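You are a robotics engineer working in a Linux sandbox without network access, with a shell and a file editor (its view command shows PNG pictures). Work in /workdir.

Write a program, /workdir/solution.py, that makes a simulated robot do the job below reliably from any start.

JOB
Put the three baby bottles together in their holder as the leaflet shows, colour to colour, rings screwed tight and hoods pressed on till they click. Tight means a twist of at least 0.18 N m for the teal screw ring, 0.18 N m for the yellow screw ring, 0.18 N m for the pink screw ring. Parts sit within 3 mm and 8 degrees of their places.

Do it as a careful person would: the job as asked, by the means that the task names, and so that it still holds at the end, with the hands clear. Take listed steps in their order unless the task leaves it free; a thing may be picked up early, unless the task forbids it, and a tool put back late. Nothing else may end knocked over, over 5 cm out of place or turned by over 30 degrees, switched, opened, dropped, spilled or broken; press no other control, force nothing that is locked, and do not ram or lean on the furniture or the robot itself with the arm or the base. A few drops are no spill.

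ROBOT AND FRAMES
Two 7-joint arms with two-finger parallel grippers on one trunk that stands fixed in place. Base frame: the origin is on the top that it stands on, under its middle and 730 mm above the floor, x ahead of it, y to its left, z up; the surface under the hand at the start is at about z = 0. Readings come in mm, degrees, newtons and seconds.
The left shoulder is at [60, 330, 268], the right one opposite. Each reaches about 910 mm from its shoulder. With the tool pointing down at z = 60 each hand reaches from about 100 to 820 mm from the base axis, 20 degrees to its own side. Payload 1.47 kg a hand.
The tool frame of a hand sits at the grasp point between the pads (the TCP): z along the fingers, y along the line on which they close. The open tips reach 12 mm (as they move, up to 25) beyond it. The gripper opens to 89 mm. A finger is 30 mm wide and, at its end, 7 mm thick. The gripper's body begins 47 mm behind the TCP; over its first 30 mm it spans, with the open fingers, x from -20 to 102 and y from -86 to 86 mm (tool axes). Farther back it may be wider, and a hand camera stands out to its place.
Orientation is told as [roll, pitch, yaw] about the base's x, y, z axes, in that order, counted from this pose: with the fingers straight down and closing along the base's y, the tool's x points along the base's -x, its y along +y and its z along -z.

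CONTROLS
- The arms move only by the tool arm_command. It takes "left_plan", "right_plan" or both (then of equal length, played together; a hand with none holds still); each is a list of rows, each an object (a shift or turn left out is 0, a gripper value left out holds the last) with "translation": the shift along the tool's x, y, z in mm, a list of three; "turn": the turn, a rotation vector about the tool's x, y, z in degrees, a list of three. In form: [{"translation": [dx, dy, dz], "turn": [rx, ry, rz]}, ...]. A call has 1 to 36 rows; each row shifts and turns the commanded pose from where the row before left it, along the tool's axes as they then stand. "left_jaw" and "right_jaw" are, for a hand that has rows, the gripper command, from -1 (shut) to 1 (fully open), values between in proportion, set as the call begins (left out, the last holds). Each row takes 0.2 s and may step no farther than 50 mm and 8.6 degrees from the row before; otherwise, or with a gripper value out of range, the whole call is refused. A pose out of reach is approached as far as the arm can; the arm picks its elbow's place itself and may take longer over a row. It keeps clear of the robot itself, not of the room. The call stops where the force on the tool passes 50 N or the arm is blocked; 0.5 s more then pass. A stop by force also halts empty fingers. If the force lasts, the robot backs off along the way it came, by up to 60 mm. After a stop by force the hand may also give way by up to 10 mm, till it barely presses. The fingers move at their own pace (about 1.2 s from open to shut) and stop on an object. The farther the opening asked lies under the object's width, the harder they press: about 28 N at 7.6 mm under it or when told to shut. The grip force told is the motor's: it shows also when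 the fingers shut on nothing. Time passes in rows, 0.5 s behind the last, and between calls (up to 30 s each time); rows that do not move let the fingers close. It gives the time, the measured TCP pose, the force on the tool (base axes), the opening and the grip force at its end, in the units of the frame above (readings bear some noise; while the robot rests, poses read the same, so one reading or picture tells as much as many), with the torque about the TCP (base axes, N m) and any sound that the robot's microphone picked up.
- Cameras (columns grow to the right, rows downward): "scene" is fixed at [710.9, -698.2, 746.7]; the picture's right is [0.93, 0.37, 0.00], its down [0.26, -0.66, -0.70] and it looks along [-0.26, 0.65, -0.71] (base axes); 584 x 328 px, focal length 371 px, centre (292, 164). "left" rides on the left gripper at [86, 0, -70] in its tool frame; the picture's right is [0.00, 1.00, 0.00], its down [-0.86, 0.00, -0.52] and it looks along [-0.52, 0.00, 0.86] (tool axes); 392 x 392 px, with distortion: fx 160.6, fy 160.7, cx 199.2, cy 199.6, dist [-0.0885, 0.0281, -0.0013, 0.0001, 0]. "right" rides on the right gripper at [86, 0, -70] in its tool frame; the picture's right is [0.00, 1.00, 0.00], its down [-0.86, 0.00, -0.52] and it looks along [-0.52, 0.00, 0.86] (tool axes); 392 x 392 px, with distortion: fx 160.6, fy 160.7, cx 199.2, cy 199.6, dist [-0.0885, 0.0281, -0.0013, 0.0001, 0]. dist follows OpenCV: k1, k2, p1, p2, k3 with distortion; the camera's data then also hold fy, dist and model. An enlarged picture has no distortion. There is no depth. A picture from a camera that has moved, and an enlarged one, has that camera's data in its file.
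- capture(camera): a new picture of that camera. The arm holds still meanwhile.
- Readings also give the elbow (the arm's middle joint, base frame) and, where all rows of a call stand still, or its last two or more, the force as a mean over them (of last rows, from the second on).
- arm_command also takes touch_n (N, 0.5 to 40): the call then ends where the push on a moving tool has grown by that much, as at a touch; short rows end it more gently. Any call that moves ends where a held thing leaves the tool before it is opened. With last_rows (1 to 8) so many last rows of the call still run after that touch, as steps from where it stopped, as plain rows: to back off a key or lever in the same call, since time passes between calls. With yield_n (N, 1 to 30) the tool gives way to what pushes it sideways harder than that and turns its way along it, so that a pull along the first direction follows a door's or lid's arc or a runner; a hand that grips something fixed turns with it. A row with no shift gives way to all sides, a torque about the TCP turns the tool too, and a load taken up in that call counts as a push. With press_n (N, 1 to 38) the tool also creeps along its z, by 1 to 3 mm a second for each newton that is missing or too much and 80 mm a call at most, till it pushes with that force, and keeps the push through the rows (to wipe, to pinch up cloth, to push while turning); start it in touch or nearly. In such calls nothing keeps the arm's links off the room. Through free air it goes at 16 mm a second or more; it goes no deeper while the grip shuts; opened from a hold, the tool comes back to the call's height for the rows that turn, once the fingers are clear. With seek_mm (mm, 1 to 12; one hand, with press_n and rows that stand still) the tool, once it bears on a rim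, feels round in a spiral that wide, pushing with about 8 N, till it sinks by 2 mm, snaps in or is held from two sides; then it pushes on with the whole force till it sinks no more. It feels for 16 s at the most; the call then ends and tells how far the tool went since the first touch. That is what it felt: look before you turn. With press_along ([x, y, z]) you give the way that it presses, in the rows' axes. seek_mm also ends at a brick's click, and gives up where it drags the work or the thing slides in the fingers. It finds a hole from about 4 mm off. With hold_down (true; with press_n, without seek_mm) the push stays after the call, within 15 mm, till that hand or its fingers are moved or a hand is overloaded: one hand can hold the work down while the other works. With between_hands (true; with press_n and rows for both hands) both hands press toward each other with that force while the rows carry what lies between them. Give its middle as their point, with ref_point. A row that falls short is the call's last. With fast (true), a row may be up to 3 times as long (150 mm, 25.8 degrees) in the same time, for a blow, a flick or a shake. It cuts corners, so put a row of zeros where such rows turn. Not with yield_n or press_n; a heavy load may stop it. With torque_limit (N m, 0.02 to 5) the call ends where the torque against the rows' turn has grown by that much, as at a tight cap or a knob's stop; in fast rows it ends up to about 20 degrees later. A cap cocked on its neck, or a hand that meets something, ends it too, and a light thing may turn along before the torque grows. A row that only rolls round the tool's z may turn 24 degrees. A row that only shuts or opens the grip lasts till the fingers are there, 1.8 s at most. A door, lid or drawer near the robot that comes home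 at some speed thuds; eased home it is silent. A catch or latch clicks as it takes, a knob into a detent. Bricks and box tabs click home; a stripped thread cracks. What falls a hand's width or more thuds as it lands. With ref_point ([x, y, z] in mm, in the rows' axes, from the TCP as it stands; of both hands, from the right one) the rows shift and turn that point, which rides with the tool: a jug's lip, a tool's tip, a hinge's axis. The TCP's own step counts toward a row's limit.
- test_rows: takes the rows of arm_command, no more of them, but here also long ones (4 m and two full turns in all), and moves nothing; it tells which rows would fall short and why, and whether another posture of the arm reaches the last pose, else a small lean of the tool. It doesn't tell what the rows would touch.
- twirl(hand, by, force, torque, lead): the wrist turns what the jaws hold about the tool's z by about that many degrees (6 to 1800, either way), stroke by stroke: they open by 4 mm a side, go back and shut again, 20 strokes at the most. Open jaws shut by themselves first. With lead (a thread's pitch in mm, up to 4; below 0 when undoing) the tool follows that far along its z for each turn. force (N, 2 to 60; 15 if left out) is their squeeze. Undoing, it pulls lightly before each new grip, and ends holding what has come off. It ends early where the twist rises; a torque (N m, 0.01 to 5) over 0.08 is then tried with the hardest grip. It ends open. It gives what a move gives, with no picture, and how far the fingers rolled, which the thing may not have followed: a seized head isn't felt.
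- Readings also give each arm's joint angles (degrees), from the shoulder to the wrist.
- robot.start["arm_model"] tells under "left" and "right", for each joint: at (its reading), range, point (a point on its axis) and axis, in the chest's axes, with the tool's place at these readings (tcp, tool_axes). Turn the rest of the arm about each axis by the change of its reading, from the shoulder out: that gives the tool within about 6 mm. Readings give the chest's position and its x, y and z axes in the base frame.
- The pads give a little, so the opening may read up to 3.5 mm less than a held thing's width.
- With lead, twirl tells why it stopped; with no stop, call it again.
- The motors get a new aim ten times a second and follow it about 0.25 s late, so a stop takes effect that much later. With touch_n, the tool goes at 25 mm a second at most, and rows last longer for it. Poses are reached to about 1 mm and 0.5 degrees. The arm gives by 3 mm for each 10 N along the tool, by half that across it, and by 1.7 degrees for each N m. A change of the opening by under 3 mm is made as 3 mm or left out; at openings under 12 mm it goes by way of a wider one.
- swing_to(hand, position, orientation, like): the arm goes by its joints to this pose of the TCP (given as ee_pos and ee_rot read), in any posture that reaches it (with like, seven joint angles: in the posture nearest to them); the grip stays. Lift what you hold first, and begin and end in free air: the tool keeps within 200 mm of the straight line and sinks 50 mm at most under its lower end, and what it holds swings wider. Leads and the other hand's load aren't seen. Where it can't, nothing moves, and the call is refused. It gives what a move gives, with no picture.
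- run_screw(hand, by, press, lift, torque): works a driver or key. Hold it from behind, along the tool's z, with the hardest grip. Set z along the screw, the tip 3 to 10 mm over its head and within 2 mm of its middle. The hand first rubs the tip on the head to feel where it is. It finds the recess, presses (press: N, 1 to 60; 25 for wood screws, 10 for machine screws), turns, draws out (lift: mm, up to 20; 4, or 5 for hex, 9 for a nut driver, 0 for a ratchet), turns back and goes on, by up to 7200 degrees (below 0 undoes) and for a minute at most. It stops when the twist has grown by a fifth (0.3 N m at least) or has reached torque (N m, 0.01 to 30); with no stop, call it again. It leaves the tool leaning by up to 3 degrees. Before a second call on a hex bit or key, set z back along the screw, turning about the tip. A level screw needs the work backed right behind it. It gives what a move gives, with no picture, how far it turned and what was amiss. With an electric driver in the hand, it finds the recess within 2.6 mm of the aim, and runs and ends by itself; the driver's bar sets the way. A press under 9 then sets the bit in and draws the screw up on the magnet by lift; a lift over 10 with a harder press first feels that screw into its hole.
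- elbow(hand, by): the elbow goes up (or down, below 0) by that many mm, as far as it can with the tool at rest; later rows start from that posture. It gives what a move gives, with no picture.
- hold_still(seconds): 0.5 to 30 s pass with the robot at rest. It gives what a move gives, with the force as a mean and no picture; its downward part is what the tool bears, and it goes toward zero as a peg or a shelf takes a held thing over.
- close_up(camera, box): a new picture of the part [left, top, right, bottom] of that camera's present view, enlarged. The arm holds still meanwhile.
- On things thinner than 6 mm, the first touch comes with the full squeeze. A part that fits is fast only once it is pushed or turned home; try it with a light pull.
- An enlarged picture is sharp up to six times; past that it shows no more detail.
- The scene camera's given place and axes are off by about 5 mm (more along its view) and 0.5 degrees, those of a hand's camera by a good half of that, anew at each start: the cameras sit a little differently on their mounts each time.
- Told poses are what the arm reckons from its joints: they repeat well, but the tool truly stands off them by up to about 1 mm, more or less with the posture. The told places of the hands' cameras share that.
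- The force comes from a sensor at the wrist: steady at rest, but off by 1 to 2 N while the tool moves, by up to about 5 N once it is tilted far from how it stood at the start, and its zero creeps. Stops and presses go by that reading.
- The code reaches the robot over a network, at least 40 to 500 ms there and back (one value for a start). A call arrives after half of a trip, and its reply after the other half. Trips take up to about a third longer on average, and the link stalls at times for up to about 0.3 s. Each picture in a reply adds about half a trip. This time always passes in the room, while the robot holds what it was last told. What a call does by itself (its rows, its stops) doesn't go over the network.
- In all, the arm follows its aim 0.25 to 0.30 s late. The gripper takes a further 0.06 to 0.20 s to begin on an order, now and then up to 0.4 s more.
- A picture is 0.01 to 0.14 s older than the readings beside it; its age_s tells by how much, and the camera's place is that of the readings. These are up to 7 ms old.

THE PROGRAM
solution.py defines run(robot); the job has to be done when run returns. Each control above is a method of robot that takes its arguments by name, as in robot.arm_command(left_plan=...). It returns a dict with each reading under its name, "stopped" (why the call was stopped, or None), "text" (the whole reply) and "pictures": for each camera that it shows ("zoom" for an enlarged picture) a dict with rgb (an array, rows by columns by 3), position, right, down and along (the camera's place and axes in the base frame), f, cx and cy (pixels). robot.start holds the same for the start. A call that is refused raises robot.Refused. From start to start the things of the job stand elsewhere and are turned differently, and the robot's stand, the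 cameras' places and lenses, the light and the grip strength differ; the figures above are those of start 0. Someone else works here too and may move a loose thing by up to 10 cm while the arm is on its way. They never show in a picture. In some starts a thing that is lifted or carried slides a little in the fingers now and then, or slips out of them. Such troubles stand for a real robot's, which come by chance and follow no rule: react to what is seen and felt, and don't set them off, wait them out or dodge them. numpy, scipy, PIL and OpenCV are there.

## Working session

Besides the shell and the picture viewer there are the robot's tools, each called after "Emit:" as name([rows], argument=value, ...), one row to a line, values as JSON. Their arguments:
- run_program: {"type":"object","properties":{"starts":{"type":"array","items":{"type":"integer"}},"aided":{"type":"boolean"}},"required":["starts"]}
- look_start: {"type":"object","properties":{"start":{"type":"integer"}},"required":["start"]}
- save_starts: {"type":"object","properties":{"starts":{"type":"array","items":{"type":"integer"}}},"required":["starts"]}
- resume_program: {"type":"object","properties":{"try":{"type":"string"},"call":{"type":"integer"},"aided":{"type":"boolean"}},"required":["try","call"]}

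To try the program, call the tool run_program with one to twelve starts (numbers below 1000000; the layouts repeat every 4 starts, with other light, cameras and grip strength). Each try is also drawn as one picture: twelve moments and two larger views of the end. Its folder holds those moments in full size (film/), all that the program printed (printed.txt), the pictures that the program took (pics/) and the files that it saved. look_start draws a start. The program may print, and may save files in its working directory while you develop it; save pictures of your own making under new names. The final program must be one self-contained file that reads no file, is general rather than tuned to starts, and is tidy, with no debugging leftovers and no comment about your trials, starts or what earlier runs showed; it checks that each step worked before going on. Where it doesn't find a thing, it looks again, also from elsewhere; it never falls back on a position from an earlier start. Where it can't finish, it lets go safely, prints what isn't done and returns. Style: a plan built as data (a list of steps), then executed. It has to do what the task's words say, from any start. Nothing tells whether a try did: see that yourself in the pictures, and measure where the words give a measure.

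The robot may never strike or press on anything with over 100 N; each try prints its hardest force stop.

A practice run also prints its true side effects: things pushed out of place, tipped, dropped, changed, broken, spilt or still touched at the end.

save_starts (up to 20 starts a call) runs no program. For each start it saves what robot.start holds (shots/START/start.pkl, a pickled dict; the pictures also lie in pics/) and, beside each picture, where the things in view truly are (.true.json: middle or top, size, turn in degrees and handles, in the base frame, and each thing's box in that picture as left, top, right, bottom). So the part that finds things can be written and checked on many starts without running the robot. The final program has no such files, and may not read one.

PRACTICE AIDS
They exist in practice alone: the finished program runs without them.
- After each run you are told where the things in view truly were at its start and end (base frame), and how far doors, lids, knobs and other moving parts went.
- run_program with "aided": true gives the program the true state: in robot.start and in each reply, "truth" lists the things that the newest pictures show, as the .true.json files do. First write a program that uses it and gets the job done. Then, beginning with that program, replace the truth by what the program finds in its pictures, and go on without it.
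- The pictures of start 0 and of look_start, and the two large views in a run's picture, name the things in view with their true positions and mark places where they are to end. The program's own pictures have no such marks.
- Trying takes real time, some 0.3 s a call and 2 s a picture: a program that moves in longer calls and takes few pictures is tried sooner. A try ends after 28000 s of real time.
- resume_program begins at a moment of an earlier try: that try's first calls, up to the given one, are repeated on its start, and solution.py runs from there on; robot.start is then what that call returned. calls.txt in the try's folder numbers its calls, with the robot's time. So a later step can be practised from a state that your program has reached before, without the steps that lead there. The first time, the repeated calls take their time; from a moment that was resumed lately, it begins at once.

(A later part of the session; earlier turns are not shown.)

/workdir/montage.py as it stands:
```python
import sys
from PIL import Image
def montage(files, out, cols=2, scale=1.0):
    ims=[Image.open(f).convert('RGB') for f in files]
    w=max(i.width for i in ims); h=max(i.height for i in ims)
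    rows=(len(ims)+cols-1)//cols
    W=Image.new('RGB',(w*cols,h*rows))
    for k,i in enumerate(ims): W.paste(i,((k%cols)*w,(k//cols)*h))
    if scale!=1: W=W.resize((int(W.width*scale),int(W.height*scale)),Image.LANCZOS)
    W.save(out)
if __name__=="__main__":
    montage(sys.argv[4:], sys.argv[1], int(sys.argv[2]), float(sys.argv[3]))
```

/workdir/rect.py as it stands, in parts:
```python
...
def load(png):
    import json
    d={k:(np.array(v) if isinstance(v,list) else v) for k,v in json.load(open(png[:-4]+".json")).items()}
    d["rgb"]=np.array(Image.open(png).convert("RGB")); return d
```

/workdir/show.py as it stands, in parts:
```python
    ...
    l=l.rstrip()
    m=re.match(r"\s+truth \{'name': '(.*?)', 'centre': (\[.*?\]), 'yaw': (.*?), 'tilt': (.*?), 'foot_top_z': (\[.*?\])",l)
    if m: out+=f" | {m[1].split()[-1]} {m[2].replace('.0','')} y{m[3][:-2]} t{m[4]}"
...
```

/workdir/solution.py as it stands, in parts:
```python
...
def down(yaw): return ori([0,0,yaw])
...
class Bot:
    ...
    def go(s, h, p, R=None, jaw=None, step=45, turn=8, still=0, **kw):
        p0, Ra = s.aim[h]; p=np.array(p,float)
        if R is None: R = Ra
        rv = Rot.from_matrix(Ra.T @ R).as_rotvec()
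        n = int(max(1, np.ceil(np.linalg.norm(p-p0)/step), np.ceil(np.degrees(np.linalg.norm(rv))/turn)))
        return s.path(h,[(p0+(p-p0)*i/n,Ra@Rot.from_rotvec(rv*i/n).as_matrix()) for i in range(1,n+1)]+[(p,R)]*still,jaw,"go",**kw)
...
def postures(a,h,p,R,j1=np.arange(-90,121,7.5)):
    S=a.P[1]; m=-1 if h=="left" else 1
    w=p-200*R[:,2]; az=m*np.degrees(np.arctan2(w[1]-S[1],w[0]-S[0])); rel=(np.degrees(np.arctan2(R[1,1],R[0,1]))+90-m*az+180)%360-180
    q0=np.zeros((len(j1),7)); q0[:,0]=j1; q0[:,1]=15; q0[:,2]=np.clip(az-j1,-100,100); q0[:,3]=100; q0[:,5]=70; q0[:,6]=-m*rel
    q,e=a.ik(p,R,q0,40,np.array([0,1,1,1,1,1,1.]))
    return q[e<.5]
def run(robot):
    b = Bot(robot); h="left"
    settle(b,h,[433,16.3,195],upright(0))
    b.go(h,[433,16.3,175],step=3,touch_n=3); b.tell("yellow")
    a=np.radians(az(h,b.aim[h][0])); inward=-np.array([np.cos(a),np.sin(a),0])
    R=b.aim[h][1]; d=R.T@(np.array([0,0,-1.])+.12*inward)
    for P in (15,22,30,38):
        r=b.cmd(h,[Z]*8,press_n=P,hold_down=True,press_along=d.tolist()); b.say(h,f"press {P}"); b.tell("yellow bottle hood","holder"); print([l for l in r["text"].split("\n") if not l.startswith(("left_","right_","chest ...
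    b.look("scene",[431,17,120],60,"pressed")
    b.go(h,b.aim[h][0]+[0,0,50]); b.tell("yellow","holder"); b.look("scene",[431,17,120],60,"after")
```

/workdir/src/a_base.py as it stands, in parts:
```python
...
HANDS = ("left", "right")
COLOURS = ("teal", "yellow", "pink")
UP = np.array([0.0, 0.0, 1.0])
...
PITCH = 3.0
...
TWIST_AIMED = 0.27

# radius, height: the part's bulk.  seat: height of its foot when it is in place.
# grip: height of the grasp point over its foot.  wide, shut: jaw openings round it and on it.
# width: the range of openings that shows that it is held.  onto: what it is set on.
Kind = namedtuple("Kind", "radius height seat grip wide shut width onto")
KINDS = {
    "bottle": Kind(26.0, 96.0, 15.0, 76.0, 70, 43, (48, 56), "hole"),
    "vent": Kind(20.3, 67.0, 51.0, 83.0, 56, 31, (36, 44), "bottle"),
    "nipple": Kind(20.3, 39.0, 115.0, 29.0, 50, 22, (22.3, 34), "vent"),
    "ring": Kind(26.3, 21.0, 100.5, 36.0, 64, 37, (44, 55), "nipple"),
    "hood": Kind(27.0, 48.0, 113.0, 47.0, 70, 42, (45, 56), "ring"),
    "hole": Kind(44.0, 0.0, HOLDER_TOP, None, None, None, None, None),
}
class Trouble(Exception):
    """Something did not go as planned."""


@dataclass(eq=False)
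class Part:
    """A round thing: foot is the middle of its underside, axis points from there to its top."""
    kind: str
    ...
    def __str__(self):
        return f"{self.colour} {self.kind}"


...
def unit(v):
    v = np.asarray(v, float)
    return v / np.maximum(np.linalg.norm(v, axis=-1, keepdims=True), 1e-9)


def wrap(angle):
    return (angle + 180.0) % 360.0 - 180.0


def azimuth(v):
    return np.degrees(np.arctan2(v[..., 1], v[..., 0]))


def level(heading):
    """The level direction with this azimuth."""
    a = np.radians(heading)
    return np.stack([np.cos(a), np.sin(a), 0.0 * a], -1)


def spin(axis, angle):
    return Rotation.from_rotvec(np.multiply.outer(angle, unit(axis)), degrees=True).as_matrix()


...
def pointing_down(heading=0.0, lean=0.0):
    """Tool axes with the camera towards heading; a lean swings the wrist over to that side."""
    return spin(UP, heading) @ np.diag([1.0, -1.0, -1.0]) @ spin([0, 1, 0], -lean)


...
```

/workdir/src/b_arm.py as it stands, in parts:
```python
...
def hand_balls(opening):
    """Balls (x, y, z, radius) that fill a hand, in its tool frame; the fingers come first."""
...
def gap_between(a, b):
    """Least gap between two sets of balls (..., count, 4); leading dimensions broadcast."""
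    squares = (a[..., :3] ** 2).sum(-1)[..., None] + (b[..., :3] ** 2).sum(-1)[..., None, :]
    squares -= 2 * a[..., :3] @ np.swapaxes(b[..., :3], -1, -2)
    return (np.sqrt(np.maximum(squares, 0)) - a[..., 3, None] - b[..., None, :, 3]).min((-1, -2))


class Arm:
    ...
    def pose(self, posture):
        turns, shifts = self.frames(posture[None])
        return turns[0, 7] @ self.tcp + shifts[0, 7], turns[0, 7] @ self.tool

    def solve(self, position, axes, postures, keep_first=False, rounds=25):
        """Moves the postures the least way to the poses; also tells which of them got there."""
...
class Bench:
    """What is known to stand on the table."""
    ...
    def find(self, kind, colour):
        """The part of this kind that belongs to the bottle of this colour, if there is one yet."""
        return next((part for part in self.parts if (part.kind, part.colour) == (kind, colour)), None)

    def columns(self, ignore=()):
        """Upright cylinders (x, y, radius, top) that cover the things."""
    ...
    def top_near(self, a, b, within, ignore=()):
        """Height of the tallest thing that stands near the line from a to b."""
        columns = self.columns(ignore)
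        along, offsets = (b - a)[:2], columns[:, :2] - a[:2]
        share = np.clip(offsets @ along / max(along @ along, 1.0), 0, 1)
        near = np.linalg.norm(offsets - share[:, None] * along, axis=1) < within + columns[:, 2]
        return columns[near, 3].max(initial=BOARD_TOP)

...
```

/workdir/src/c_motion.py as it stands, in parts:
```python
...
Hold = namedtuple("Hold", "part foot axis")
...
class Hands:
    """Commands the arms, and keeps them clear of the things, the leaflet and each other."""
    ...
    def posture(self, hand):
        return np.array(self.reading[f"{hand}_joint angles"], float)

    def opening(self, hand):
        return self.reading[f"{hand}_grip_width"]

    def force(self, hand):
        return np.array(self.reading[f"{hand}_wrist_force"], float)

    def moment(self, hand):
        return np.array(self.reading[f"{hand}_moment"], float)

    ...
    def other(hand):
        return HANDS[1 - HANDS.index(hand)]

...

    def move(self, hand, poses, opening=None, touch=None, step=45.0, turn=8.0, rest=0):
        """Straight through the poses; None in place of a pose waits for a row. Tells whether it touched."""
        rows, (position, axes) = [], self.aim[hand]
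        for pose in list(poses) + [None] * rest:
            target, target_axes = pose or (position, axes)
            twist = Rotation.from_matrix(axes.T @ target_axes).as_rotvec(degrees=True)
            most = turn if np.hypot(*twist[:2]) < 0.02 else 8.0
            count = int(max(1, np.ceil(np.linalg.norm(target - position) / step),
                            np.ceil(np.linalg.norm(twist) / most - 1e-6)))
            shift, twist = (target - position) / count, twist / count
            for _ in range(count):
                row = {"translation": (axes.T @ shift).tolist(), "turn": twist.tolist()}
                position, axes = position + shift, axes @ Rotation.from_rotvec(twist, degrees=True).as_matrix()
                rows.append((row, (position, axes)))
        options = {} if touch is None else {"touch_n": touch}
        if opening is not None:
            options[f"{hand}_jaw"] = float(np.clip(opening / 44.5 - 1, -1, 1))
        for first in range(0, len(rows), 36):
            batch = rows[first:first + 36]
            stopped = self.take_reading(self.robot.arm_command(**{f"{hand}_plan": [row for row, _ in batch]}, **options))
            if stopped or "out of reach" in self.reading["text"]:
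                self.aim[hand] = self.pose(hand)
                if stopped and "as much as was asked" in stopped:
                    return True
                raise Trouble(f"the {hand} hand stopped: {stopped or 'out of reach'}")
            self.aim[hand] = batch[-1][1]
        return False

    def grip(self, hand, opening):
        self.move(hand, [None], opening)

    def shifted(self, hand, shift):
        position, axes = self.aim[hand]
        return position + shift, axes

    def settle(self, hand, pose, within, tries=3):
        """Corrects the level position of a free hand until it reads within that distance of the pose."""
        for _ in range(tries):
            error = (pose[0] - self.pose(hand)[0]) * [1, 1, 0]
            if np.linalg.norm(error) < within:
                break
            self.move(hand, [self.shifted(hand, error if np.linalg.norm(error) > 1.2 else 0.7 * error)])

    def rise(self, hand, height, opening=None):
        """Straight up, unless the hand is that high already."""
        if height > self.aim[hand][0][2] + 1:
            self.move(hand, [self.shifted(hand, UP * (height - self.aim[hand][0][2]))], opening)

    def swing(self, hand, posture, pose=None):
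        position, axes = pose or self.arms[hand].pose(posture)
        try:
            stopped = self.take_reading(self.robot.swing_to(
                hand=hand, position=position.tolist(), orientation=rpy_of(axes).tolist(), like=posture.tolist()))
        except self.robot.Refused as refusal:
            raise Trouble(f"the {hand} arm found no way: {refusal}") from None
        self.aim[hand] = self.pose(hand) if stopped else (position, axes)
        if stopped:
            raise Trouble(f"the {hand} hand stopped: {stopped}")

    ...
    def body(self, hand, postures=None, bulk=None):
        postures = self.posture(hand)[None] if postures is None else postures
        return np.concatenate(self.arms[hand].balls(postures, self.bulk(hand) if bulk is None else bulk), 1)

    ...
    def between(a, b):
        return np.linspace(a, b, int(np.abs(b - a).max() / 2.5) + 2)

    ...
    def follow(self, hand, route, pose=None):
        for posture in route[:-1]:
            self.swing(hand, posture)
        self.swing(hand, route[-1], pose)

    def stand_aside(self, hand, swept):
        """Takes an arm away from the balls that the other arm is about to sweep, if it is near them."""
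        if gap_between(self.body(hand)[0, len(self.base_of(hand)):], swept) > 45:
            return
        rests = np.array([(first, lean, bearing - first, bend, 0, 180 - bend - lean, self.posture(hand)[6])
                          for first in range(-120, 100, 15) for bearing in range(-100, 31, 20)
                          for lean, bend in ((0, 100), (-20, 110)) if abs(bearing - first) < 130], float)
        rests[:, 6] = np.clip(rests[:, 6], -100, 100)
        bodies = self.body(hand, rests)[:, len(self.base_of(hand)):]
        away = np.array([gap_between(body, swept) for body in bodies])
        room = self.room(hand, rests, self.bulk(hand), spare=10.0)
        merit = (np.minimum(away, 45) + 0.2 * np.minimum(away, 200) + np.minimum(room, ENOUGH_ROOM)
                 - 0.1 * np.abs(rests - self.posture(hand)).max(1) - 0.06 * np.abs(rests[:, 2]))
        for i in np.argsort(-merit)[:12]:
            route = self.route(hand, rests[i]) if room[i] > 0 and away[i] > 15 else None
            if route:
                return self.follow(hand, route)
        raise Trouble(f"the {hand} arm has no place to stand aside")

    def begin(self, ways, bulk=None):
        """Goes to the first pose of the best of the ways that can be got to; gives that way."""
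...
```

```bash
cd /workdir; python3 -c "
import pickle,numpy as np
for i in range(20):
    s=pickle.load(open(f'shots/{i}/start.pkl','rb'))
    print(i,s['left_ee_pos'],s['right_ee_pos'],np.round(s['left_joint angles']).astype(int),np.round(s['right_joint angles']).astype(int),s['pictures']['scene']['position'],s['pictures']['scene']['f'])
"; python3 montage.py pics/m.png 4 0.85 $(for i in 0 1 2 3 4 5 6 7 8 9 10 11; do echo shots/$i/pics/000_scene.png; done)
```

```text
0 [421.0, 416.6, 282.8] [462.5, -7.8, 282.9] [-31 -22  15 128   6  72 161] [  29    7   11   99   -2   74 -140] [ 710.9 -698.2  746.7] 370.9
1 [407.7, 522.1, 286.7] [461.9, 28.5, 347.4] [-56 -17  24 123   7  73 145] [  36   13    6   82   -1   86 -137] [1152.6  710.4 1068.3] 450.6
2 [422.4, 327.1, 259.0] [390.9, -17.3, 366.2] [  64  -38  -51  132  -30   77 -153] [  43   -4    0   99    0   85 -137] [1049.1 -185.4  838.9] 339.4
3 [383.2, 513.0, 346.5] [462.4, 8.4, 259.6] [-56 -22  21 118   8  83 142] [  30   10   12  100   -2   70 -138] [845.7 647.3 825.2] 369.6
4 [415.4, 477.2, 349.0] [462.1, 24.1, 328.1] [-65 -23  34 115  12  84 146] [  36   12    6   86   -1   82 -138] [1082.1 -934.6  824.9] 450.6
5 [371.7, 521.9, 306.2] [388.2, 53.6, 322.5] [-50 -23  15 126   6  77 143] [  45    5    5   96    0   80 -130] [1235.  -817.9 1407.2] 450.6
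6 [373.8, 272.1, 346.7] [462.8, -4.7, 334.7] [  59  -39  -33  125  -20   90 -147] [  10    9   32   90   -5   82 -138] [1179.3  -63.7  689.7] 409.6
7 [434.5, 470.9, 312.6] [386.8, 58.7, 296.9] [-64 -20  37 118  12  78 149] [  45    6    5   99    0   76 -130] [952.3 754.9 624.2] 395.7
8 [441.7, 458.6, 355.9] [461.1, -33.1, 259.3] [-28 -15   8 111   2  84 160] [  24    5   13  106   -1   69 -143] [ 793.5 -652.1  773. ] 345.6
9 [351.0, 535.2, 359.4] [389.2, 43.1, 301.0] [-56 -24  16 118   7  86 138] [  44    4    5  101    0   76 -131] [891.9 684.9 795.4] 448.9
10 [370.5, 278.1, 354.2] [388.9, -45.8, 277.1] [  74  -48  -40  123  -28   97 -138] [  57   -8  -15  118   -2   70 -137] [1274.6 -195.7 1098.8] 450.6
11 [432.8, 502.0, 294.7] [462.5, 17.0, 301.8] [-45 -14  18 120   4  74 151] [  32   10   10   92   -2   78 -138] [1069.7 -392.1  617.2] 450.6
12 [340.8, 411.7, 340.0] [504.6, -0.6, 276.9] [-50 -41  23 130  15  88 147] [  16   16   24   90   -7   75 -139] [1189.2 -831.2  866.2] 450.6
13 [352.7, 478.1, 366.2] [388.3, 47.9, 346.8] [-56 -31  20 121  10  89 142] [  45    5    4   92    0   84 -131] [ 834.8 -534.3  831.8] 320.1
14 [438.6, 357.8, 276.8] [390.2, -29.5, 331.2] [-62 -30  47 127  22  76 156] [  76   -8  -31  107   -4   80 -134] [1097.1 -220.3  795.3] 346.7
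15 [353.5, 534.1, 330.5] [462.8, 4.0, 358.8] [-50 -24  12 123   5  81 140] [  30   10   11   84   -2   87 -139] [833.4 811.7 652. ] 366.5
16 [390.5, 481.2, 285.8] [462.5, -6.2, 327.2] [-54 -25  25 129  11  74 146] [  26    8   14   92   -2   81 -140] [ 977.7 -825.4 1033. ] 450.6
17 [390.5, 437.5, 346.8] [462.7, 2.3, 297.3] [-36 -26  14 122   6  84 156] [  29    9   11   95   -2   76 -139] [ 904.3 -708.2 1111.7] 437.7
18 [416.1, 400.4, 357.7] [386.6, -62.0, 308.5] [-103  -59   50  113   44  107  124] [  56  -11  -15  115   -3   76 -138] [1012.9 -121.5  902.9] 375.7
19 [349.6, 536.6, 365.9] [459.9, 53.1, 264.0] [-44 -23   7 117   3  86 142] [  40   15    4   92   -1   73 -136] [1073.7 -345.4  694.2] 404.9
```

View /workdir/pics/m.png

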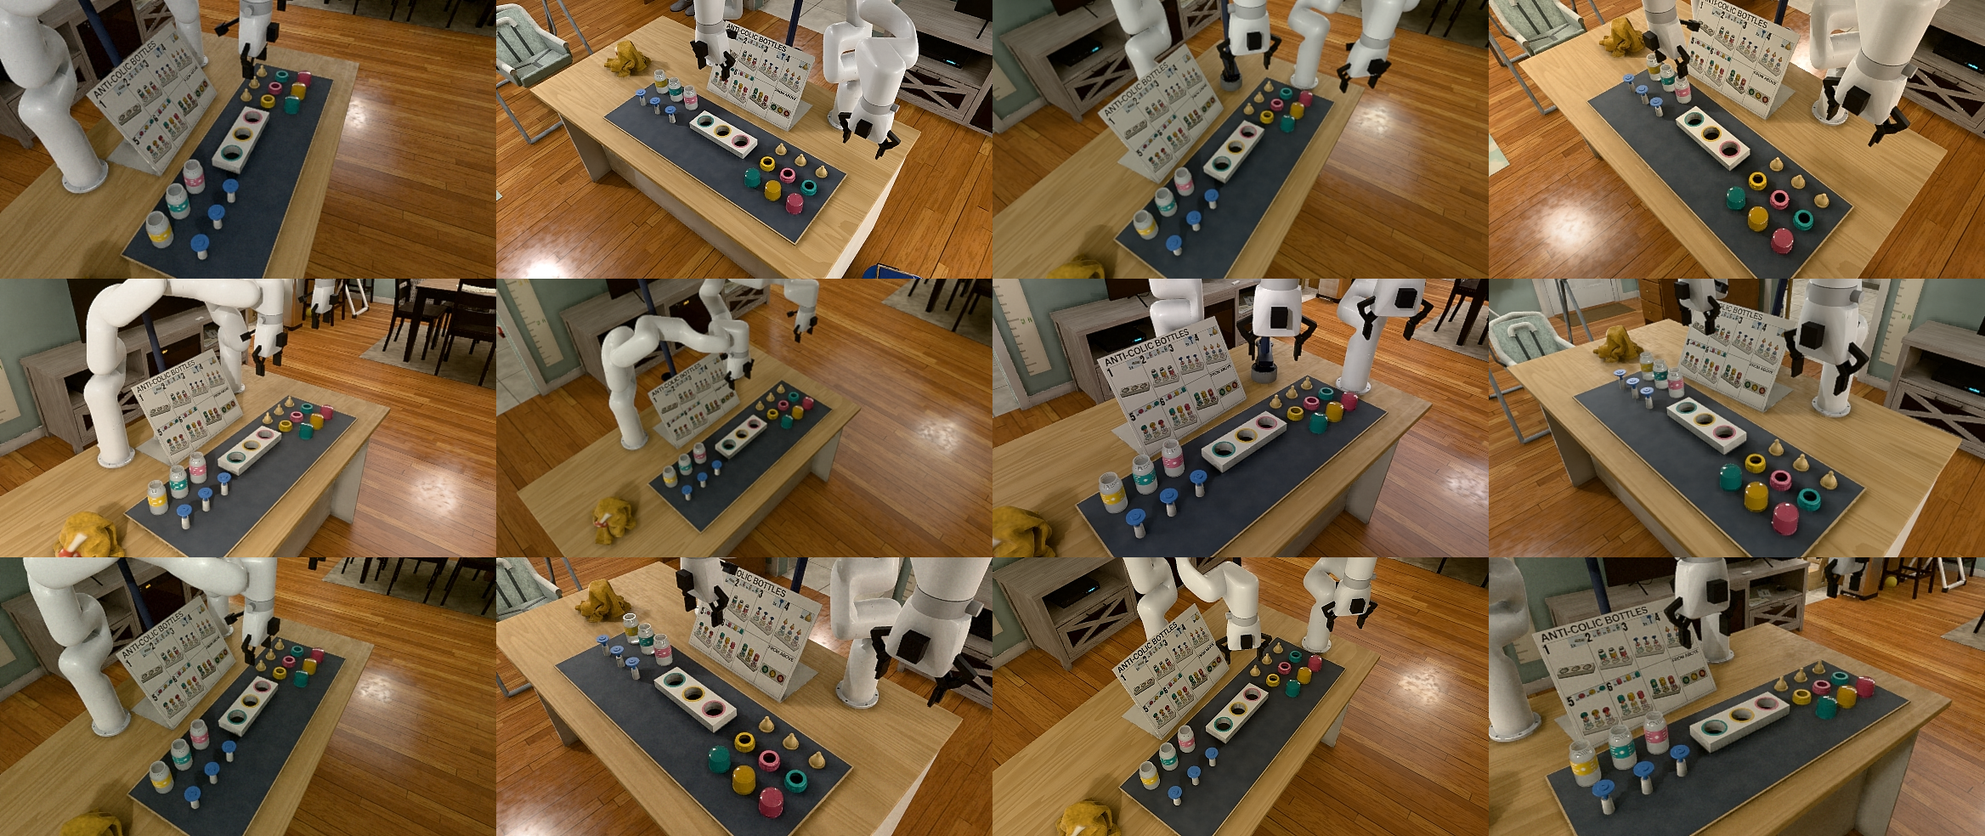

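```bash
cd /workdir; cat > src/e_steps.py <<'EOF'
# ---------------------------------------------------------------- the steps

HEADINGS = np.arange(0.0, 360.0, 15.0)
LOOK_BACK = 52.0        # the hand stands back this far, so that its camera is nearly over the spot
FINGER_REACH = 25.0
THREAD_START = 106.0    # height of a ring's foot before its thread has caught


class Assembler:
    """Does the steps of the plan. Each raises Trouble if it fails, and may then be begun again."""

    def __init__(self, robot):
        self.bench = Bench()
        self.hands = Hands(robot, self.bench)
        self.eyes = Eyes(robot, self.hands, self.bench)

    # Ways to come at things from above.

    def from_above(self, spot, end, below, ignore=()):
        """Poses to look at a spot, to stand over it and to end at it."""
        position, axes = end
        back = position - LOOK_BACK * unit(axes[:, 0] * [1, 1, 0])
        height = self.bench.top_near(spot, spot, 110, ignore) + 22 + below
        height = max(height, position[2] + 20)
        return [(np.r_[back[:2], height], axes), (np.r_[position[:2], height], axes), end]

    def picking(self, part, heading):
        end = part.foot + UP * KINDS[part.kind].grip, pointing_down(heading)
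        return self.from_above(part.foot, end, FINGER_REACH)

    def placing(self, hold, base, heading):
        kind = KINDS[hold.part.kind]
        axes = pointing_down(heading) @ Rotation.align_vectors([-UP], [hold.axis])[0].as_matrix()
        foot = np.r_[base.foot[:2], THREAD_START if hold.part.kind == "ring" else kind.seat]
        position = foot - axes @ hold.foot
        return self.from_above(foot, (position, axes), max(position[2] - foot[2], FINGER_REACH), [hold.part])

    def stack(self, colour):
        return [part for part in self.bench.parts if part.colour == colour and part.placed]

    def ways_to_pick(self, hand, part):
        choices = [self.picking(part, heading) for heading in HEADINGS]
        return self.hands.ways(hand, choices, hand_balls(KINDS[part.kind].wide), [part])

    def ways_to_place(self, hand, hold, base, origin=None):
        choices = [self.placing(hold, base, heading) for heading in HEADINGS]
        bulk = self.hands.bulk(hand, KINDS[hold.part.kind].wide, hold)
        return self.hands.ways(hand, choices, bulk, [hold.part, *self.stack(base.colour)], origin)

    def best_hand(self, part, base):
        """Ways to pick a part, for the hand that has the most room both there and at its place."""
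        hold = Hold(part, UP * KINDS[part.kind].grip, -UP)
        options = []
        for hand in HANDS:
            picks = self.ways_to_pick(hand, part)
            places = self.ways_to_place(hand, hold, base, picks[0].postures[0]) if picks else []
            if places:
                reach = np.linalg.norm((part.foot - self.hands.arms[hand].shoulder)[:2])
                options.append((picks[0].merit + places[0].merit - 0.02 * abs(reach - 400), picks))
        if not options:
            raise Trouble(f"neither hand can bring the {part} to its place")
        return max(options, key=lambda option: option[0])[1]

    # Fitting a part.

    def loose_part(self, kind, colour):
        """Vents and nipples are all alike: the one nearest to the holder is taken."""
        hole = self.bench.find("hole", colour)
        spare = [part for part in self.bench.parts
                 if part.kind == kind and part.colour in (colour, None) and not part.placed]
        if not spare:
            raise Trouble(f"the {colour} {kind} is not to be seen")
        return min(spare, key=lambda part: (part.colour is None, np.linalg.norm(part.foot - hole.foot)))

    def pick(self, part, base):
        hands, kind = self.hands, KINDS[part.kind]
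        way = hands.begin(self.best_hand(part, base))
        hand, heading, expected = way.hand, azimuth(way.poses[0][1][:, 0]), part.foot
        if not self.eyes.locate(hand, part) or np.linalg.norm(part.foot - expected) > 12:
            raise Moved(f"the {part} is not where it was")
        _, above, grasp = self.picking(part, heading)
        hands.move(hand, [above], kind.wide)
        if hands.move(hand, [grasp], touch=5, step=10):
            raise Moved(f"the fingers met something at the {part}")
        expected = part.foot
        if not self.eyes.locate(hand, part) or np.linalg.norm(part.foot - expected) > 4:
            raise Moved(f"the {part} is not between the fingers")
        hands.settle(hand, grasp, 1.0, tries=1)
        hands.grip(hand, kind.shut)
        if not kind.width[0] < hands.opening(hand) < kind.width[1]:
            hands.grip(hand, kind.wide)
            raise Moved(f"the fingers did not shut on the {part}")
        position, axes = hands.pose(hand)
        hands.holds[hand] = Hold(part, axes.T @ (part.foot - position) * [1, 0, 1], axes.T @ part.axis)
        hands.rise(hand, self.bench.top_near(part.foot, part.foot, 110, [part]) + 30 + kind.grip + 30 * (part.kind == "vent"))
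        self.check_hold(hand)
        return hand

    def check_hold(self, hand):
        hold = self.hands.holds[hand]
        low, high = KINDS[hold.part.kind].width
        if not (low < self.hands.opening(hand) < high + 2 and self.eyes.measure_hold(hand)):
            raise Trouble(f"the {hold.part} has slipped out of the fingers")

    def place(self, hand, base):
        hands, part = self.hands, self.hands.holds[hand].part
        kind = KINDS[part.kind]
        way = hands.begin(self.ways_to_place(hand, hands.holds[hand], base))
        heading, expected = azimuth(way.poses[0][1][:, 0]), base.foot
        if not self.eyes.locate(hand, base) or np.linalg.norm(base.foot - expected) > 12:
            raise Moved(f"the {base} is not where it was")
        hands.move(hand, [self.placing(hands.holds[hand], base, heading)[1]])
        self.check_hold(hand)
        _, above, (position, axes) = self.placing(hands.holds[hand], base, heading)
        near = position + UP * (kind.entry + 6), axes
        hands.move(hand, [above])
        touched = hands.move(hand, [near], touch=5, step=10)
        if not touched:
            hands.settle(hand, near, 0.5)
            hands.move(hand, [hands.shifted(hand, -UP * (kind.entry + 10))], touch=3, step=3)
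        for radius in (0.8, 1.5, 2.5):
            if hands.pose(hand)[0][2] - position[2] > 3 and not touched:
                hands.wiggle(hand, position, radius)
        if hands.pose(hand)[0][2] - position[2] > 3:
            raise Trouble(f"the {part} does not go onto the {base}")
        hands.grip(hand, kind.wide)
        hands.holds[hand] = None
        part.foot, part.axis, part.placed = np.r_[base.foot[:2], THREAD_START if part.kind == "ring" else kind.seat], UP, True
        hands.lift_off(hand, part.foot[2] + kind.height + FINGER_REACH + 20)

    def fit(self, kind, colour):
        base = self.bench.find(KINDS[kind].onto, colour)
        hand = next((hand for hand in HANDS if self.hands.holds[hand]), None)
        if hand is None:
            part = self.loose_part(kind, colour)
            hand = self.pick(part, base)
        part = self.hands.holds[hand].part
        part.colour = colour
        self.place(hand, base)
        expected = part.foot
        if not self.eyes.locate(hand, part) or np.linalg.norm(part.foot - expected) > 3:
            part.placed = False
            raise Moved(f"the {part} does not sit in its place")

    # Screwing a ring down.

    def inward(self, hand):
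        """The way to aim a downward push, since the arm gives outward under it."""
        position = self.hands.pose(hand)[0]
        return 0.25 * unit((self.hands.arms[hand].shoulder - position) * [1, 1, 0]) - UP

    def run_down(self, colour):
        """Turns the ring to the end of its thread, pushing so that the bottle stays behind."""
        hands, ring, kind = self.hands, self.bench.find("ring", colour), KINDS["ring"]
        ways = []
        for sweep in (240.0, 180.0, 120.0):
            def poses(heading):
                position = ring.foot + UP * kind.grip
                turning = [(position, pointing_down(heading - turn)) for turn in np.arange(0, sweep + 1, 30.0)]
                return self.from_above(ring.foot, turning[0], FINGER_REACH)[:2] + turning
            for hand in HANDS:
                ways += hands.ways(hand, [poses(heading) for heading in HEADINGS[::2]], hand_balls(kind.wide),
                                   self.stack(colour), bonus=np.full(len(HEADINGS), sweep / 15))
            if ways and max(way.merit for way in ways) > sweep / 15:
                break
        way = hands.begin(sorted(ways, key=lambda way: -way.merit))
        hand, expected = way.hand, ring.foot
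        if not self.eyes.locate(hand, ring) or np.linalg.norm(ring.foot - expected) > 12:
            raise Moved(f"the {ring} is not where it was")
        turns = [axes for _, axes in way.poses[2:]]
        sink = PITCH * (len(turns) - 1) / 12
        position = ring.foot + UP * (kind.grip + 1)
        hands.move(hand, [(np.r_[position[:2], way.poses[1][0][2]], turns[0])], kind.wide)
        if hands.move(hand, [(position, turns[0])], touch=5, step=10):
            raise Moved(f"the fingers met something at the {ring}")
        sunk = 0.0
        for _ in range(int(12 / sink)):
            hands.settle(hand, (position, turns[0]), 0.7, tries=1)
            hands.grip(hand, kind.shut)
            free = hands.aim[hand][0]
            pressed = free + 7 * self.inward(hand)
            hands.move(hand, [(pressed, turns[0])], step=3.5, rest=1)
            before = hands.pose(hand)[0][2]
            hands.move(hand, [(pressed - UP * sink * k / (len(turns) - 1), axes) for k, axes in enumerate(turns)][1:], turn=15)
            gain = before - hands.pose(hand)[0][2]
            sunk += gain
            position = np.r_[position[:2], hands.pose(hand)[0][2] + 1]
            hands.move(hand, [(np.r_[free[:2], position[2]], turns[-1])])
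            hands.grip(hand, kind.wide)
            if sunk > 3.2 and gain < 0.6 * sink or sunk > 5.3:
                break
            hands.move(hand, [(position, axes) for axes in turns[::-1]][1:], turn=15)
        ring.foot = ring.foot - UP * sunk
        hands.rise(hand, way.poses[1][0][2])
        if not self.eyes.locate(hand, ring) or ring.foot[2] > kind.seat + 2:
            raise Trouble(f"the {ring} has not run down its thread")

    def ways_to_tighten(self, colour):
        """Pairs of ways: for one hand to hold the bottle from the side, for the other to turn the ring."""
        hands, ring = self.hands, self.bench.find("ring", colour)
        row = azimuth(self.bench.find("hole", COLOURS[0]).foot - self.bench.find("hole", COLOURS[2]).foot)
        waist, top = np.r_[ring.foot[:2], 66.0], ring.foot + UP * (KINDS["ring"].grip + 1)
        pairs = []
        for side in (row + 90, row - 90):
            holding, turning = [], []
            for off, lean in ((0, 52), (0, 48), (-6, 52), (6, 52)):
                axes, out = pointing_down(side + off, lean), level(side + off)
                end = waist - 13 * axes[:, 2]
                holding.append([(end + out * back + UP * up, axes) for back, up in ((30, 125), (25, 80), (12, 20), (0, 0))])
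            for off in (0, -10, 10):
                axes = spin(UP, off) @ pointing_down(side + 180, 3)
                first, last = spin(UP, 12) @ axes, spin(UP, -12) @ axes
                turning.append([(top - 45 * level(side) + UP * 70, first), (top + UP * 45, first), (top, first), (top, last)])
            for holder in HANDS:
                turner = hands.other(holder)
                holds = hands.ways(holder, holding, hand_balls(70), self.stack(colour)[1:])[:12]
                turns = hands.ways(turner, turning, hand_balls(60), self.stack(colour))[:24]
                for hold in holds:
                    fixed = hands.body(holder, hold.postures[-1:], hand_balls(52))[0]
                    for turn in turns:
                        gap = gap_between(hands.body(turner, turn.postures, hand_balls(60)), fixed).min()
                        if gap > 0:
                            pairs.append((hold.merit + turn.merit + 2 * min(gap, 12), hold, turn))
        return [pair[1:] for pair in sorted(pairs, key=lambda pair: -pair[0])]

    def tighten(self, colour):
        hands, ring = self.hands, self.bench.find("ring", colour)
        pairs = self.ways_to_tighten(colour)
        if not pairs:
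            raise Trouble(f"the {colour} bottle cannot be held from the side")
        hold, turn = pairs[0]
        holder, turner = hold.hand, turn.hand
        hands.begin([hold], hand_balls(70))
        hands.move(holder, hold.poses[1:2], 70)
        if hands.move(holder, hold.poses[2:], touch=8, step=10):
            raise Trouble(f"the fingers met something beside the {colour} bottle")
        hands.settle(holder, hold.poses[-1], 0.8, tries=1)
        hands.grip(holder, 40)
        hands.go(turner, turn.postures[0], turn.poses[0])
        self.eyes.locate(turner, ring)
        top = ring.foot + UP * (KINDS["ring"].grip + 1)
        first = turn.poses[2][1]
        hands.move(turner, [(top + UP * 45, first)], 60)
        if hands.move(turner, [(top, first)], touch=6, step=10):
            raise Trouble(f"the fingers met something at the {ring}")
        hands.settle(turner, (top, first), 0.8, tries=1)
        top, twist = hands.aim[turner][0], 0.0
        for _ in range(16):
            zero = hands.moment(turner)[2]
            hands.grip(turner, 34)
            for angle in (6, 12, 18, 24):
                hands.move(turner, [(top, spin(UP, -angle) @ first)], rest=2)
                twist = hands.moment(turner)[2] - zero
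                if twist > TWIST_AIMED:
                    break
            hands.grip(turner, 60)
            if twist > TWIST_AIMED:
                break
            hands.move(turner, [(top, first)], turn=12)
        hands.move(turner, [(top + UP * 45, first), turn.poses[0]])
        leaving = np.vstack([hands.between(a, b) for a, b in zip(hold.postures, hold.postures[1:])])
        hands.stand_aside(turner, hands.body(holder, leaving, hand_balls(70)).reshape(-1, 4))
        hands.grip(holder, 70)
        hands.move(holder, hold.poses[-2::-1], step=20)
        if twist < TWIST_AIMED:
            raise Trouble(f"the {ring} has not come tight")

    # Pressing a hood on.

    def press(self, colour):
        hands, hood = self.hands, self.bench.find("hood", colour)
        top = hood.foot + UP * (KINDS["hood"].height + FINGER_REACH)
        choices = [self.from_above(hood.foot, (top, pointing_down(heading)), FINGER_REACH) for heading in HEADINGS]
        ways = [way for hand in HANDS for way in hands.ways(hand, choices, hand_balls(0), self.stack(colour))]
        way = hands.begin(sorted(ways, key=lambda way: -way.merit))
        hand, axes, expected = way.hand, way.poses[0][1], hood.foot
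        if not self.eyes.locate(hand, hood) or np.linalg.norm(hood.foot - expected) > 12:
            raise Moved(f"the {hood} is not where it was")
        top = hood.foot + UP * (KINDS["hood"].height + FINGER_REACH)
        hands.grip(hand, 0)
        hands.move(hand, [(np.r_[top[:2], way.poses[1][0][2]], axes), (top + UP * 8, axes)])
        hands.settle(hand, (top, axes), 0.7)
        zero = hands.force(hand)
        hands.move(hand, [hands.shifted(hand, -UP * 16)], touch=3, step=3)
        hands.sounds.clear()
        for _ in range(16):
            drift = (hands.pose(hand)[0] - top) * [1, 1, 0]
            push = (hands.force(hand) - zero)[2]
            if hands.sounds or push > 45:
                break
            hands.move(hand, [hands.shifted(hand, np.clip((47 - push) / 3.5, 0.7, 3.5) * self.inward(hand) - 0.7 * drift)], rest=1)
        hands.move(hand, [(top + UP * 4, axes), (top + UP * 40, axes)], step=10)
        if not hands.sounds:
            raise Trouble(f"the {hood} has not clicked")

    # Beginning and ending.

    def survey(self):
        self.eyes.survey()

    def recover(self):
        for hand in HANDS:
            self.hands.lift_off(hand, 230)
        self.eyes.search()

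    def stand_clear(self):
        for hand in HANDS:
            self.hands.rise(hand, 280)


Step = namedtuple("Step", "says action arguments")


def make_plan():
    """The leaflet's steps in their order, each for all three bottles."""
    plan = [Step("find the parts", Assembler.survey, ())]
    for kind in ("bottle", "vent", "nipple"):
        plan += [Step(f"fit the {kind} ({colour})", Assembler.fit, (kind, colour)) for colour in COLOURS]
    for colour in COLOURS:
        plan += [Step(f"set the {colour} ring on", Assembler.fit, ("ring", colour)),
                 Step(f"screw the {colour} ring down", Assembler.run_down, (colour,)),
                 Step(f"tighten the {colour} ring", Assembler.tighten, (colour,))]
    for colour in COLOURS:
        plan += [Step(f"set the {colour} hood on", Assembler.fit, ("hood", colour)),
                 Step(f"press the {colour} hood till it clicks", Assembler.press, (colour,))]
    return plan + [Step("take the hands clear", Assembler.stand_clear, ())]


def run(robot):
    assembler, plan = Assembler(robot), make_plan()
    for index, step in enumerate(plan):
        for _ in range(3):
            try:
                print(step.says)
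                step.action(assembler, *step.arguments)
                break
            except Trouble as trouble:
                print(f"{step.says}: {trouble}")
                assembler.recover()
        else:
            print("Not done:", "; ".join(step.says for step in plan[index:]))
            return
    print("All three bottles are put together.")

EOF
python3 - <<'EOF'
import re
p='src/a_base.py'; s=open(p).read()
s=s.replace('''# radius, height: the part's bulk.  seat: height of its foot when it is in place.
''','''# radius, height: the part's bulk.  seat: height of its foot when it is in place.
# entry: how far above that it meets the narrow opening or rim that guides it.
''')
s=s.replace('"radius height seat grip wide shut width onto"','"radius height seat entry grip wide shut width onto"')
s=s.replace('15.0, 76.0,','15.0, 28.0, 76.0,').replace('51.0, 83.0,','51.0, 10.0, 83.0,').replace('115.0, 29.0,','115.0, 4.0, 29.0,').replace('100.5, 36.0,','100.5, 10.0, 36.0,').replace('113.0, 47.0,','113.5, 9.0, 47.0,').replace('HOLDER_TOP, None, None, None, None, None)','HOLDER_TOP, None, None, None, None, None, None)')
s=s.replace('''    """Something did not go as planned."""
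''','''    """Something did not go as planned."""


class Moved(Trouble):
    """A thing is not where it was last seen."""
''')
s=s.replace('return f"{self.colour} {self.kind}"','return f"{self.colour} {self.kind}" if self.colour else self.kind')
open(p,'w').write(s)
p='src/c_motion.py'; s=open(p).read()
s=s.replace('''    def move(self, hand, poses, opening=None, touch=None, step=45.0, turn=8.0, rest=0):''','''    def move(self, hand, poses, opening=None, touch=None, press=None, step=45.0, turn=8.0, rest=0):''')
s=s.replace('''        options = {} if touch is None else {"touch_n": touch}
''','''        options = {name: force for name, force in (("touch_n", touch), ("press_n", press)) if force}
''')
s=s.replace('''    def swing(self, hand, posture, pose=None):''','''    def wiggle(self, hand, centre, radius):
        """Circles under a light push, so that a held part finds its opening."""
        axes = self.aim[hand][1]
        circle = [np.r_[centre[:2], self.aim[hand][0][2]] + radius * level(angle) for angle in range(0, 450, 45)]
        self.move(hand, [(point, axes) for point in circle + [np.mean(circle[:8], 0)]], press=3)

    def lift_off(self, hand, height):
        """Rises, and takes up the aim anew, since a push leaves the commanded pose deeper than it was."""
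        self.rise(hand, height)
        if np.linalg.norm(self.pose(hand)[0] - self.aim[hand][0]) > 1.8:
            self.aim[hand] = self.pose(hand)
            self.rise(hand, height)

    def swing(self, hand, posture, pose=None):''')
s=s.replace('''    def stand_aside(self, hand, swept):''','''    def go(self, hand, posture, pose=None):
        """Goes to a posture while the other arm stays where it is."""
        route = self.route(hand, posture)
        if route is None:
            raise Trouble(f"the {hand} arm has no free way")
        self.follow(hand, route, pose)

    def stand_aside(self, hand, swept):''')
open(p,'w').write(s)
EOF
cat > src/d_view.py <<'EOF'
# ---------------------------------------------------------------- cameras

class View:
    """A picture with the camera that took it; axes has the camera's right, down and along as columns."""

    def __init__(self, picture, position=None, axes=None):
        self.rgb = picture["rgb"]
        self.position = np.array(picture["position"], float) if position is None else position
        self.axes = camera_axes(picture) if axes is None else axes
        self.focal = np.array([picture["f"], picture.get("fy", picture["f"])])
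        self.centre = np.array([picture["cx"], picture["cy"]])
        self.distortion = np.array(picture.get("dist", np.zeros(5)), float)
        self.size = np.array(self.rgb.shape[1::-1])

    def project(self, points):
        """Pixel coordinates of points; those far off the camera's axis land outside the picture."""
        local = (points - self.position) @ self.axes
        flat = local[..., :2] / np.maximum(local[..., 2:], 0.3 * np.linalg.norm(local[..., :2], axis=-1, keepdims=True) + 1e-6)
        k1, k2, p1, p2, k3 = self.distortion
        square = (flat ** 2).sum(-1, keepdims=True)
        bent = flat * (1 + square * (k1 + square * (k2 + square * k3)) + 2 * flat @ [[p2], [p1]]) + square * [p2, p1]
        return self.centre + self.focal * bent


def camera_axes(picture):
    return Rotation.from_matrix(np.array([picture[name] for name in ("right", "down", "along")], float).T).as_matrix()

EOF
cat > src/y_log.py <<'EOF'
import pickle, time, builtins
class Logged:
    """Development wrapper: logs each call."""
    def __init__(s, robot):
        s.r=robot; s.start=robot.start; s.Refused=robot.Refused; s.n=0; s.last=robot.start; s.f=open("log.txt","w")
    def note(s,*a):
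        s.f.write(" ".join(str(x) for x in a)+"\n"); s.f.flush()
    def __getattr__(s,name):
        fn=getattr(s.r,name)
        def call(**kw):
            s.n+=1
            try: r=fn(**kw)
            except s.Refused as e:
                s.note(s.n,name,"REFUSED",e,kw); raise
            h=kw.get("hand") or ("left" if "left_plan" in kw else "right" if "right_plan" in kw else None)
            if h:
                s.last=r
                o={k.replace(h+"_",""):(len(v) if k.endswith("plan") else round((v+1)*44.5) if k.endswith("jaw") else v) for k,v in kw.items() if k not in("hand","position","orientation","like")}
                j=np.round(r[h+"_joint angles"]).astype(int).tolist()
                ex=f" want {np.round(kw['like']).astype(int).tolist()}" if "like" in kw and np.abs(np.array(kw["like"])-j).max()>3 else ""
                s.note(f"{s.n} [{r['time_s']:.0f}] {h[0]} {name[:5]} {o if o else ''} p{r[h+'_ee_pos']} r{r[h+'_ee_rot']} F{r[h+'_wrist_force']} M{r[h+'_moment'][2]} w{r[h+'_grip_width']} g{r[h+'_grasp_force']} J{j}{ex}".replace("'","").replace(", ",","),(r["stopped"] or "")[:90],r.get("heard") or "")
            else:
                s.note(s.n,name,kw.get("camera",""),r.get("heard") or "")
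            s.reply=r
            return r
        return call
_run=run
def run(robot):
    global LOG, print
    LOG=Logged(robot); t=time.time(); c=time.process_time()
    def print(*a):
        LOG.note("##",*a); builtins.print(f"[{LOG.n} {LOG.last['time_s']:.0f}]",*a) if ":" in " ".join(map(str,a)) or "All three" in str(a[0]) else None
    try: _run(LOG)
    finally: print(f"real: {time.time()-t:.0f} s, cpu {time.process_time()-c:.0f} s")
EOF
cat > src/x_truth.py <<'EOF'
NAMES={"vented bottle":"bottle","vent tube":"vent","bottle nipple":"nipple","screw ring":"ring","bottle hood":"hood"}
def things(truth):
    out=[]
    for t in truth or []:
        for n,k in NAMES.items():
            if n in t["name"]:
                c=t["name"].split()[0]; c=c if c in COLOURS else None
                out.append((k,c,np.array(t["centre"],float)-UP*KINDS[k].height/2,t))
        if t["name"]=="bottle holder":
            a=t["yaw"]
            for c,v in zip(COLOURS,(-86,0,86)): out.append(("hole",c,np.r_[t["centre"][:2],43.0]+v*level(a),t))
    return out
class Eyes:
    def __init__(s,robot,hands,bench):
        s.robot,s.hands,s.bench=robot,hands,bench; s.mounts={}
        for h in HANDS:
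            p,R=hands.pose(h); v=View(robot.start["pictures"][h]); s.mounts[h]=(R.T@(v.position-p),R.T@v.axes)
        pickle.dump(robot.start,open("start.pkl","wb"))
    def keep(s,r,name,**info):
        pic=list(r["pictures"].values())[0]
        pickle.dump(dict(pic=pic,reading={k:v for k,v in s.hands.reading.items() if k not in("pictures","text","truth")},truth=r.get("truth"),**info),open(f"d{LOG.n:04d}_{name}.pkl","wb"))
        return things(r.get("truth"))
    def close(s,hand,foot,axis,kind,name,margin=14,**info):
        p,R=s.hands.pose(hand); t,Q=s.mounts[hand]; v=View(s.robot.start["pictures"][hand],p+R@t,R@Q); K=KINDS[kind]
        ring=level(np.arange(0,360,30.))*(K.radius+margin)
        pts=v.project(np.vstack([foot+ring,foot+axis*K.height+ring])); lo,hi=pts.min(0),pts.max(0)
        half=np.clip((hi-lo).max()/2,33,196); mid=np.clip((lo+hi)/2,half,392-half)
        return s.keep(s.robot.close_up(camera=hand,box=[float(x) for x in np.r_[mid-half,mid+half]]),name,hand=hand,kind=kind,**info)
    def locate(s,hand,part):
        T=[t for t in s.close(hand,part.foot,part.axis,part.kind,"locate_"+part.kind,foot=part.foot,colour=part.colour,placed=part.placed) if t[0]==part.kind and t[1] in(part.colour,None)]
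        if not T: return False
        t=min(T,key=lambda t:np.linalg.norm(t[2]-part.foot))
        LOG.note("   seen",part,np.round(t[2],1),"off",np.round(t[2]-part.foot,1),"tilt",t[3]["tilt"],"yaw",t[3]["yaw"])
        if np.linalg.norm(t[2]-part.foot)>25 or t[3]["tilt"]>10: return False
        part.foot=t[2]; return True
    def measure_hold(s,hand):
        hold=s.hands.holds[hand]; part=hold.part; p,R=s.hands.pose(hand); foot=p+R@hold.foot
        T=[t for t in s.close(hand,foot,R@hold.axis,part.kind,"hold_"+part.kind,foot=foot,colour=part.colour) if t[0]==part.kind and t[1] in(part.colour,None)]
        if not T: return False
        t=min(T,key=lambda t:np.linalg.norm(t[2]-foot)); f=R.T@(t[2]-p)
        LOG.note("   held",part,np.round(f,1),"change",np.round(f-hold.foot,1),"tilt",t[3]["tilt"])
        if np.linalg.norm(f-hold.foot)>2 or t[3]["tilt"]>2: print(f"slide: {part}",np.round(f-hold.foot,1),"tilt",t[3]["tilt"])
        if np.linalg.norm(t[2]-foot)>25: return False
        s.hands.holds[hand]=Hold(part,f,hold.axis); return True
    def search(s):
        T=s.keep(s.robot.capture(camera="scene"),"search")
        for hand in HANDS: T+=s.keep(s.robot.capture(camera=hand),"search",hand=hand)
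        T=list({(t[0],t[1],tuple(t[2])):t for t in T}.values())
        held=[h.part for h in s.hands.holds.values() if h]; lost=[]
        for part in s.bench.parts:
            C=[t for t in T if t[0]==part.kind and t[1] in(part.colour,None) and np.linalg.norm(t[2]-part.foot)<5]
            if C: T=[t for t in T if t is not C[0]]
            else: lost.append(part)
        for part in lost:
            C=[t for t in T if t[0]==part.kind and t[1] in(part.colour,None)]
            if not C: print(f"search: {part} unseen"); continue
            t=C[0]; print(f"search: {part} from",np.round(part.foot),"to",t[3]["centre"],"tilt",t[3]["tilt"],"yaw",t[3]["yaw"],t[3]["foot_top_z"])
            if part in held:
                hand=[h for h in HANDS if s.hands.holds[h] and s.hands.holds[h].part is part][0]
                if np.linalg.norm(t[2]-s.hands.pose(hand)[0])<100: continue
                s.hands.holds[hand]=None
            part.foot=t[2]
            if t[3]["tilt"]>10: s.bench.parts.remove(part)
    def survey(s):
        H=s.hands; b=s.bench
        for hand in HANDS:
            H.rise(hand,400)
        for hand in HANDS:
            p,R=H.pose(hand); arm=H.arms[hand]; bearing=azimuth(p-arm.shoulder)
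            head=bearing+np.clip(wrap(azimuth(p-[150,0,0])-bearing),-120,120)
            q=H.posture(hand); q[6]=-arm.mirror*wrap(head-bearing); q[5]+=20
            q,ok=arm.solve(p,pointing_down(head,25),q[None],keep_first=True)
            H.go(hand,q[0]); s.keep(s.robot.capture(camera=hand),"leaflet",hand=hand)
        T=s.keep(s.robot.capture(camera="scene"),"scene")
        for x in (0,260):
            for y in (0,146): T+=s.keep(s.robot.close_up(camera="scene",box=[x,y,x+324,y+182]),"tile")
        T=list({(t[0],t[1],tuple(t[2])):t for t in T}.values())
        b.parts=[Part(k,c,f,placed=k=="hole") for k,c,f,_ in T]
        b.stands=[p.foot[:2] for p in b.parts if p.kind=="vent"]
        mid=b.find("hole","yellow").foot
        b.leaflet=min([(439,-38,257,-48,1),(431,17,254,-19,.5),(404,-66,322,-218,45.5),(443,129,263,-20,1)],key=lambda l:np.hypot(l[0]-mid[0],l[1]-mid[1]))[2:]
        if len(b.parts)!=18: print("survey: parts",len(b.parts))
        for hand,kinds in (("left",("hood","ring","nipple")),("right",("bottle","vent"))):
            c=np.mean([p.foot for p in b.parts if p.kind in kinds],0)
            ch=[[(np.r_[c[:2],340]-86*level(h),pointing_down(h,-20))] for h in HEADINGS]
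            H.begin(H.ways(hand,ch,hand_balls(89))); s.keep(s.robot.capture(camera=hand),"station",hand=hand)
            ch=[[(np.r_[mid[:2],170],pointing_down(h-t)) for t in (0,45,90,135,180)] for h in HEADINGS]
            way=H.begin(H.ways(hand,ch,hand_balls(89)))
            for k in (0,2,4):
                if k: H.move(hand,way.poses[k-1:k+1],turn=23)
                p,R=H.pose(hand); t,Q=s.mounts[hand]; v=View(s.robot.start["pictures"][hand],p+R@t,R@Q)
                pts=v.project(np.vstack([b.find("hole",c).foot+level(np.arange(0,360,30.))*48 for c in COLOURS])); lo,hi=pts.min(0),pts.max(0)
                half=np.clip((hi-lo).max()/2,33,196); m=np.clip((lo+hi)/2,half,392-half)
                s.keep(s.robot.close_up(camera=hand,box=[float(x) for x in np.r_[m-half,m+half]]),"calib",hand=hand)
EOF
cat > build.sh <<'EOF'
#!/bin/bash
cd /workdir/src
out=/workdir/solution.py; : > $out
for f in "$@"; do cat $f >> $out; echo >> $out; done
python3 -m py_compile $out
EOF
chmod +x build.sh; ./build.sh a_base.py b_arm.py c_motion.py d_view.py e_steps.py x_truth.py y_log.py; wc solution.py
```

```text
 1065  5845 54509 solution.py
```

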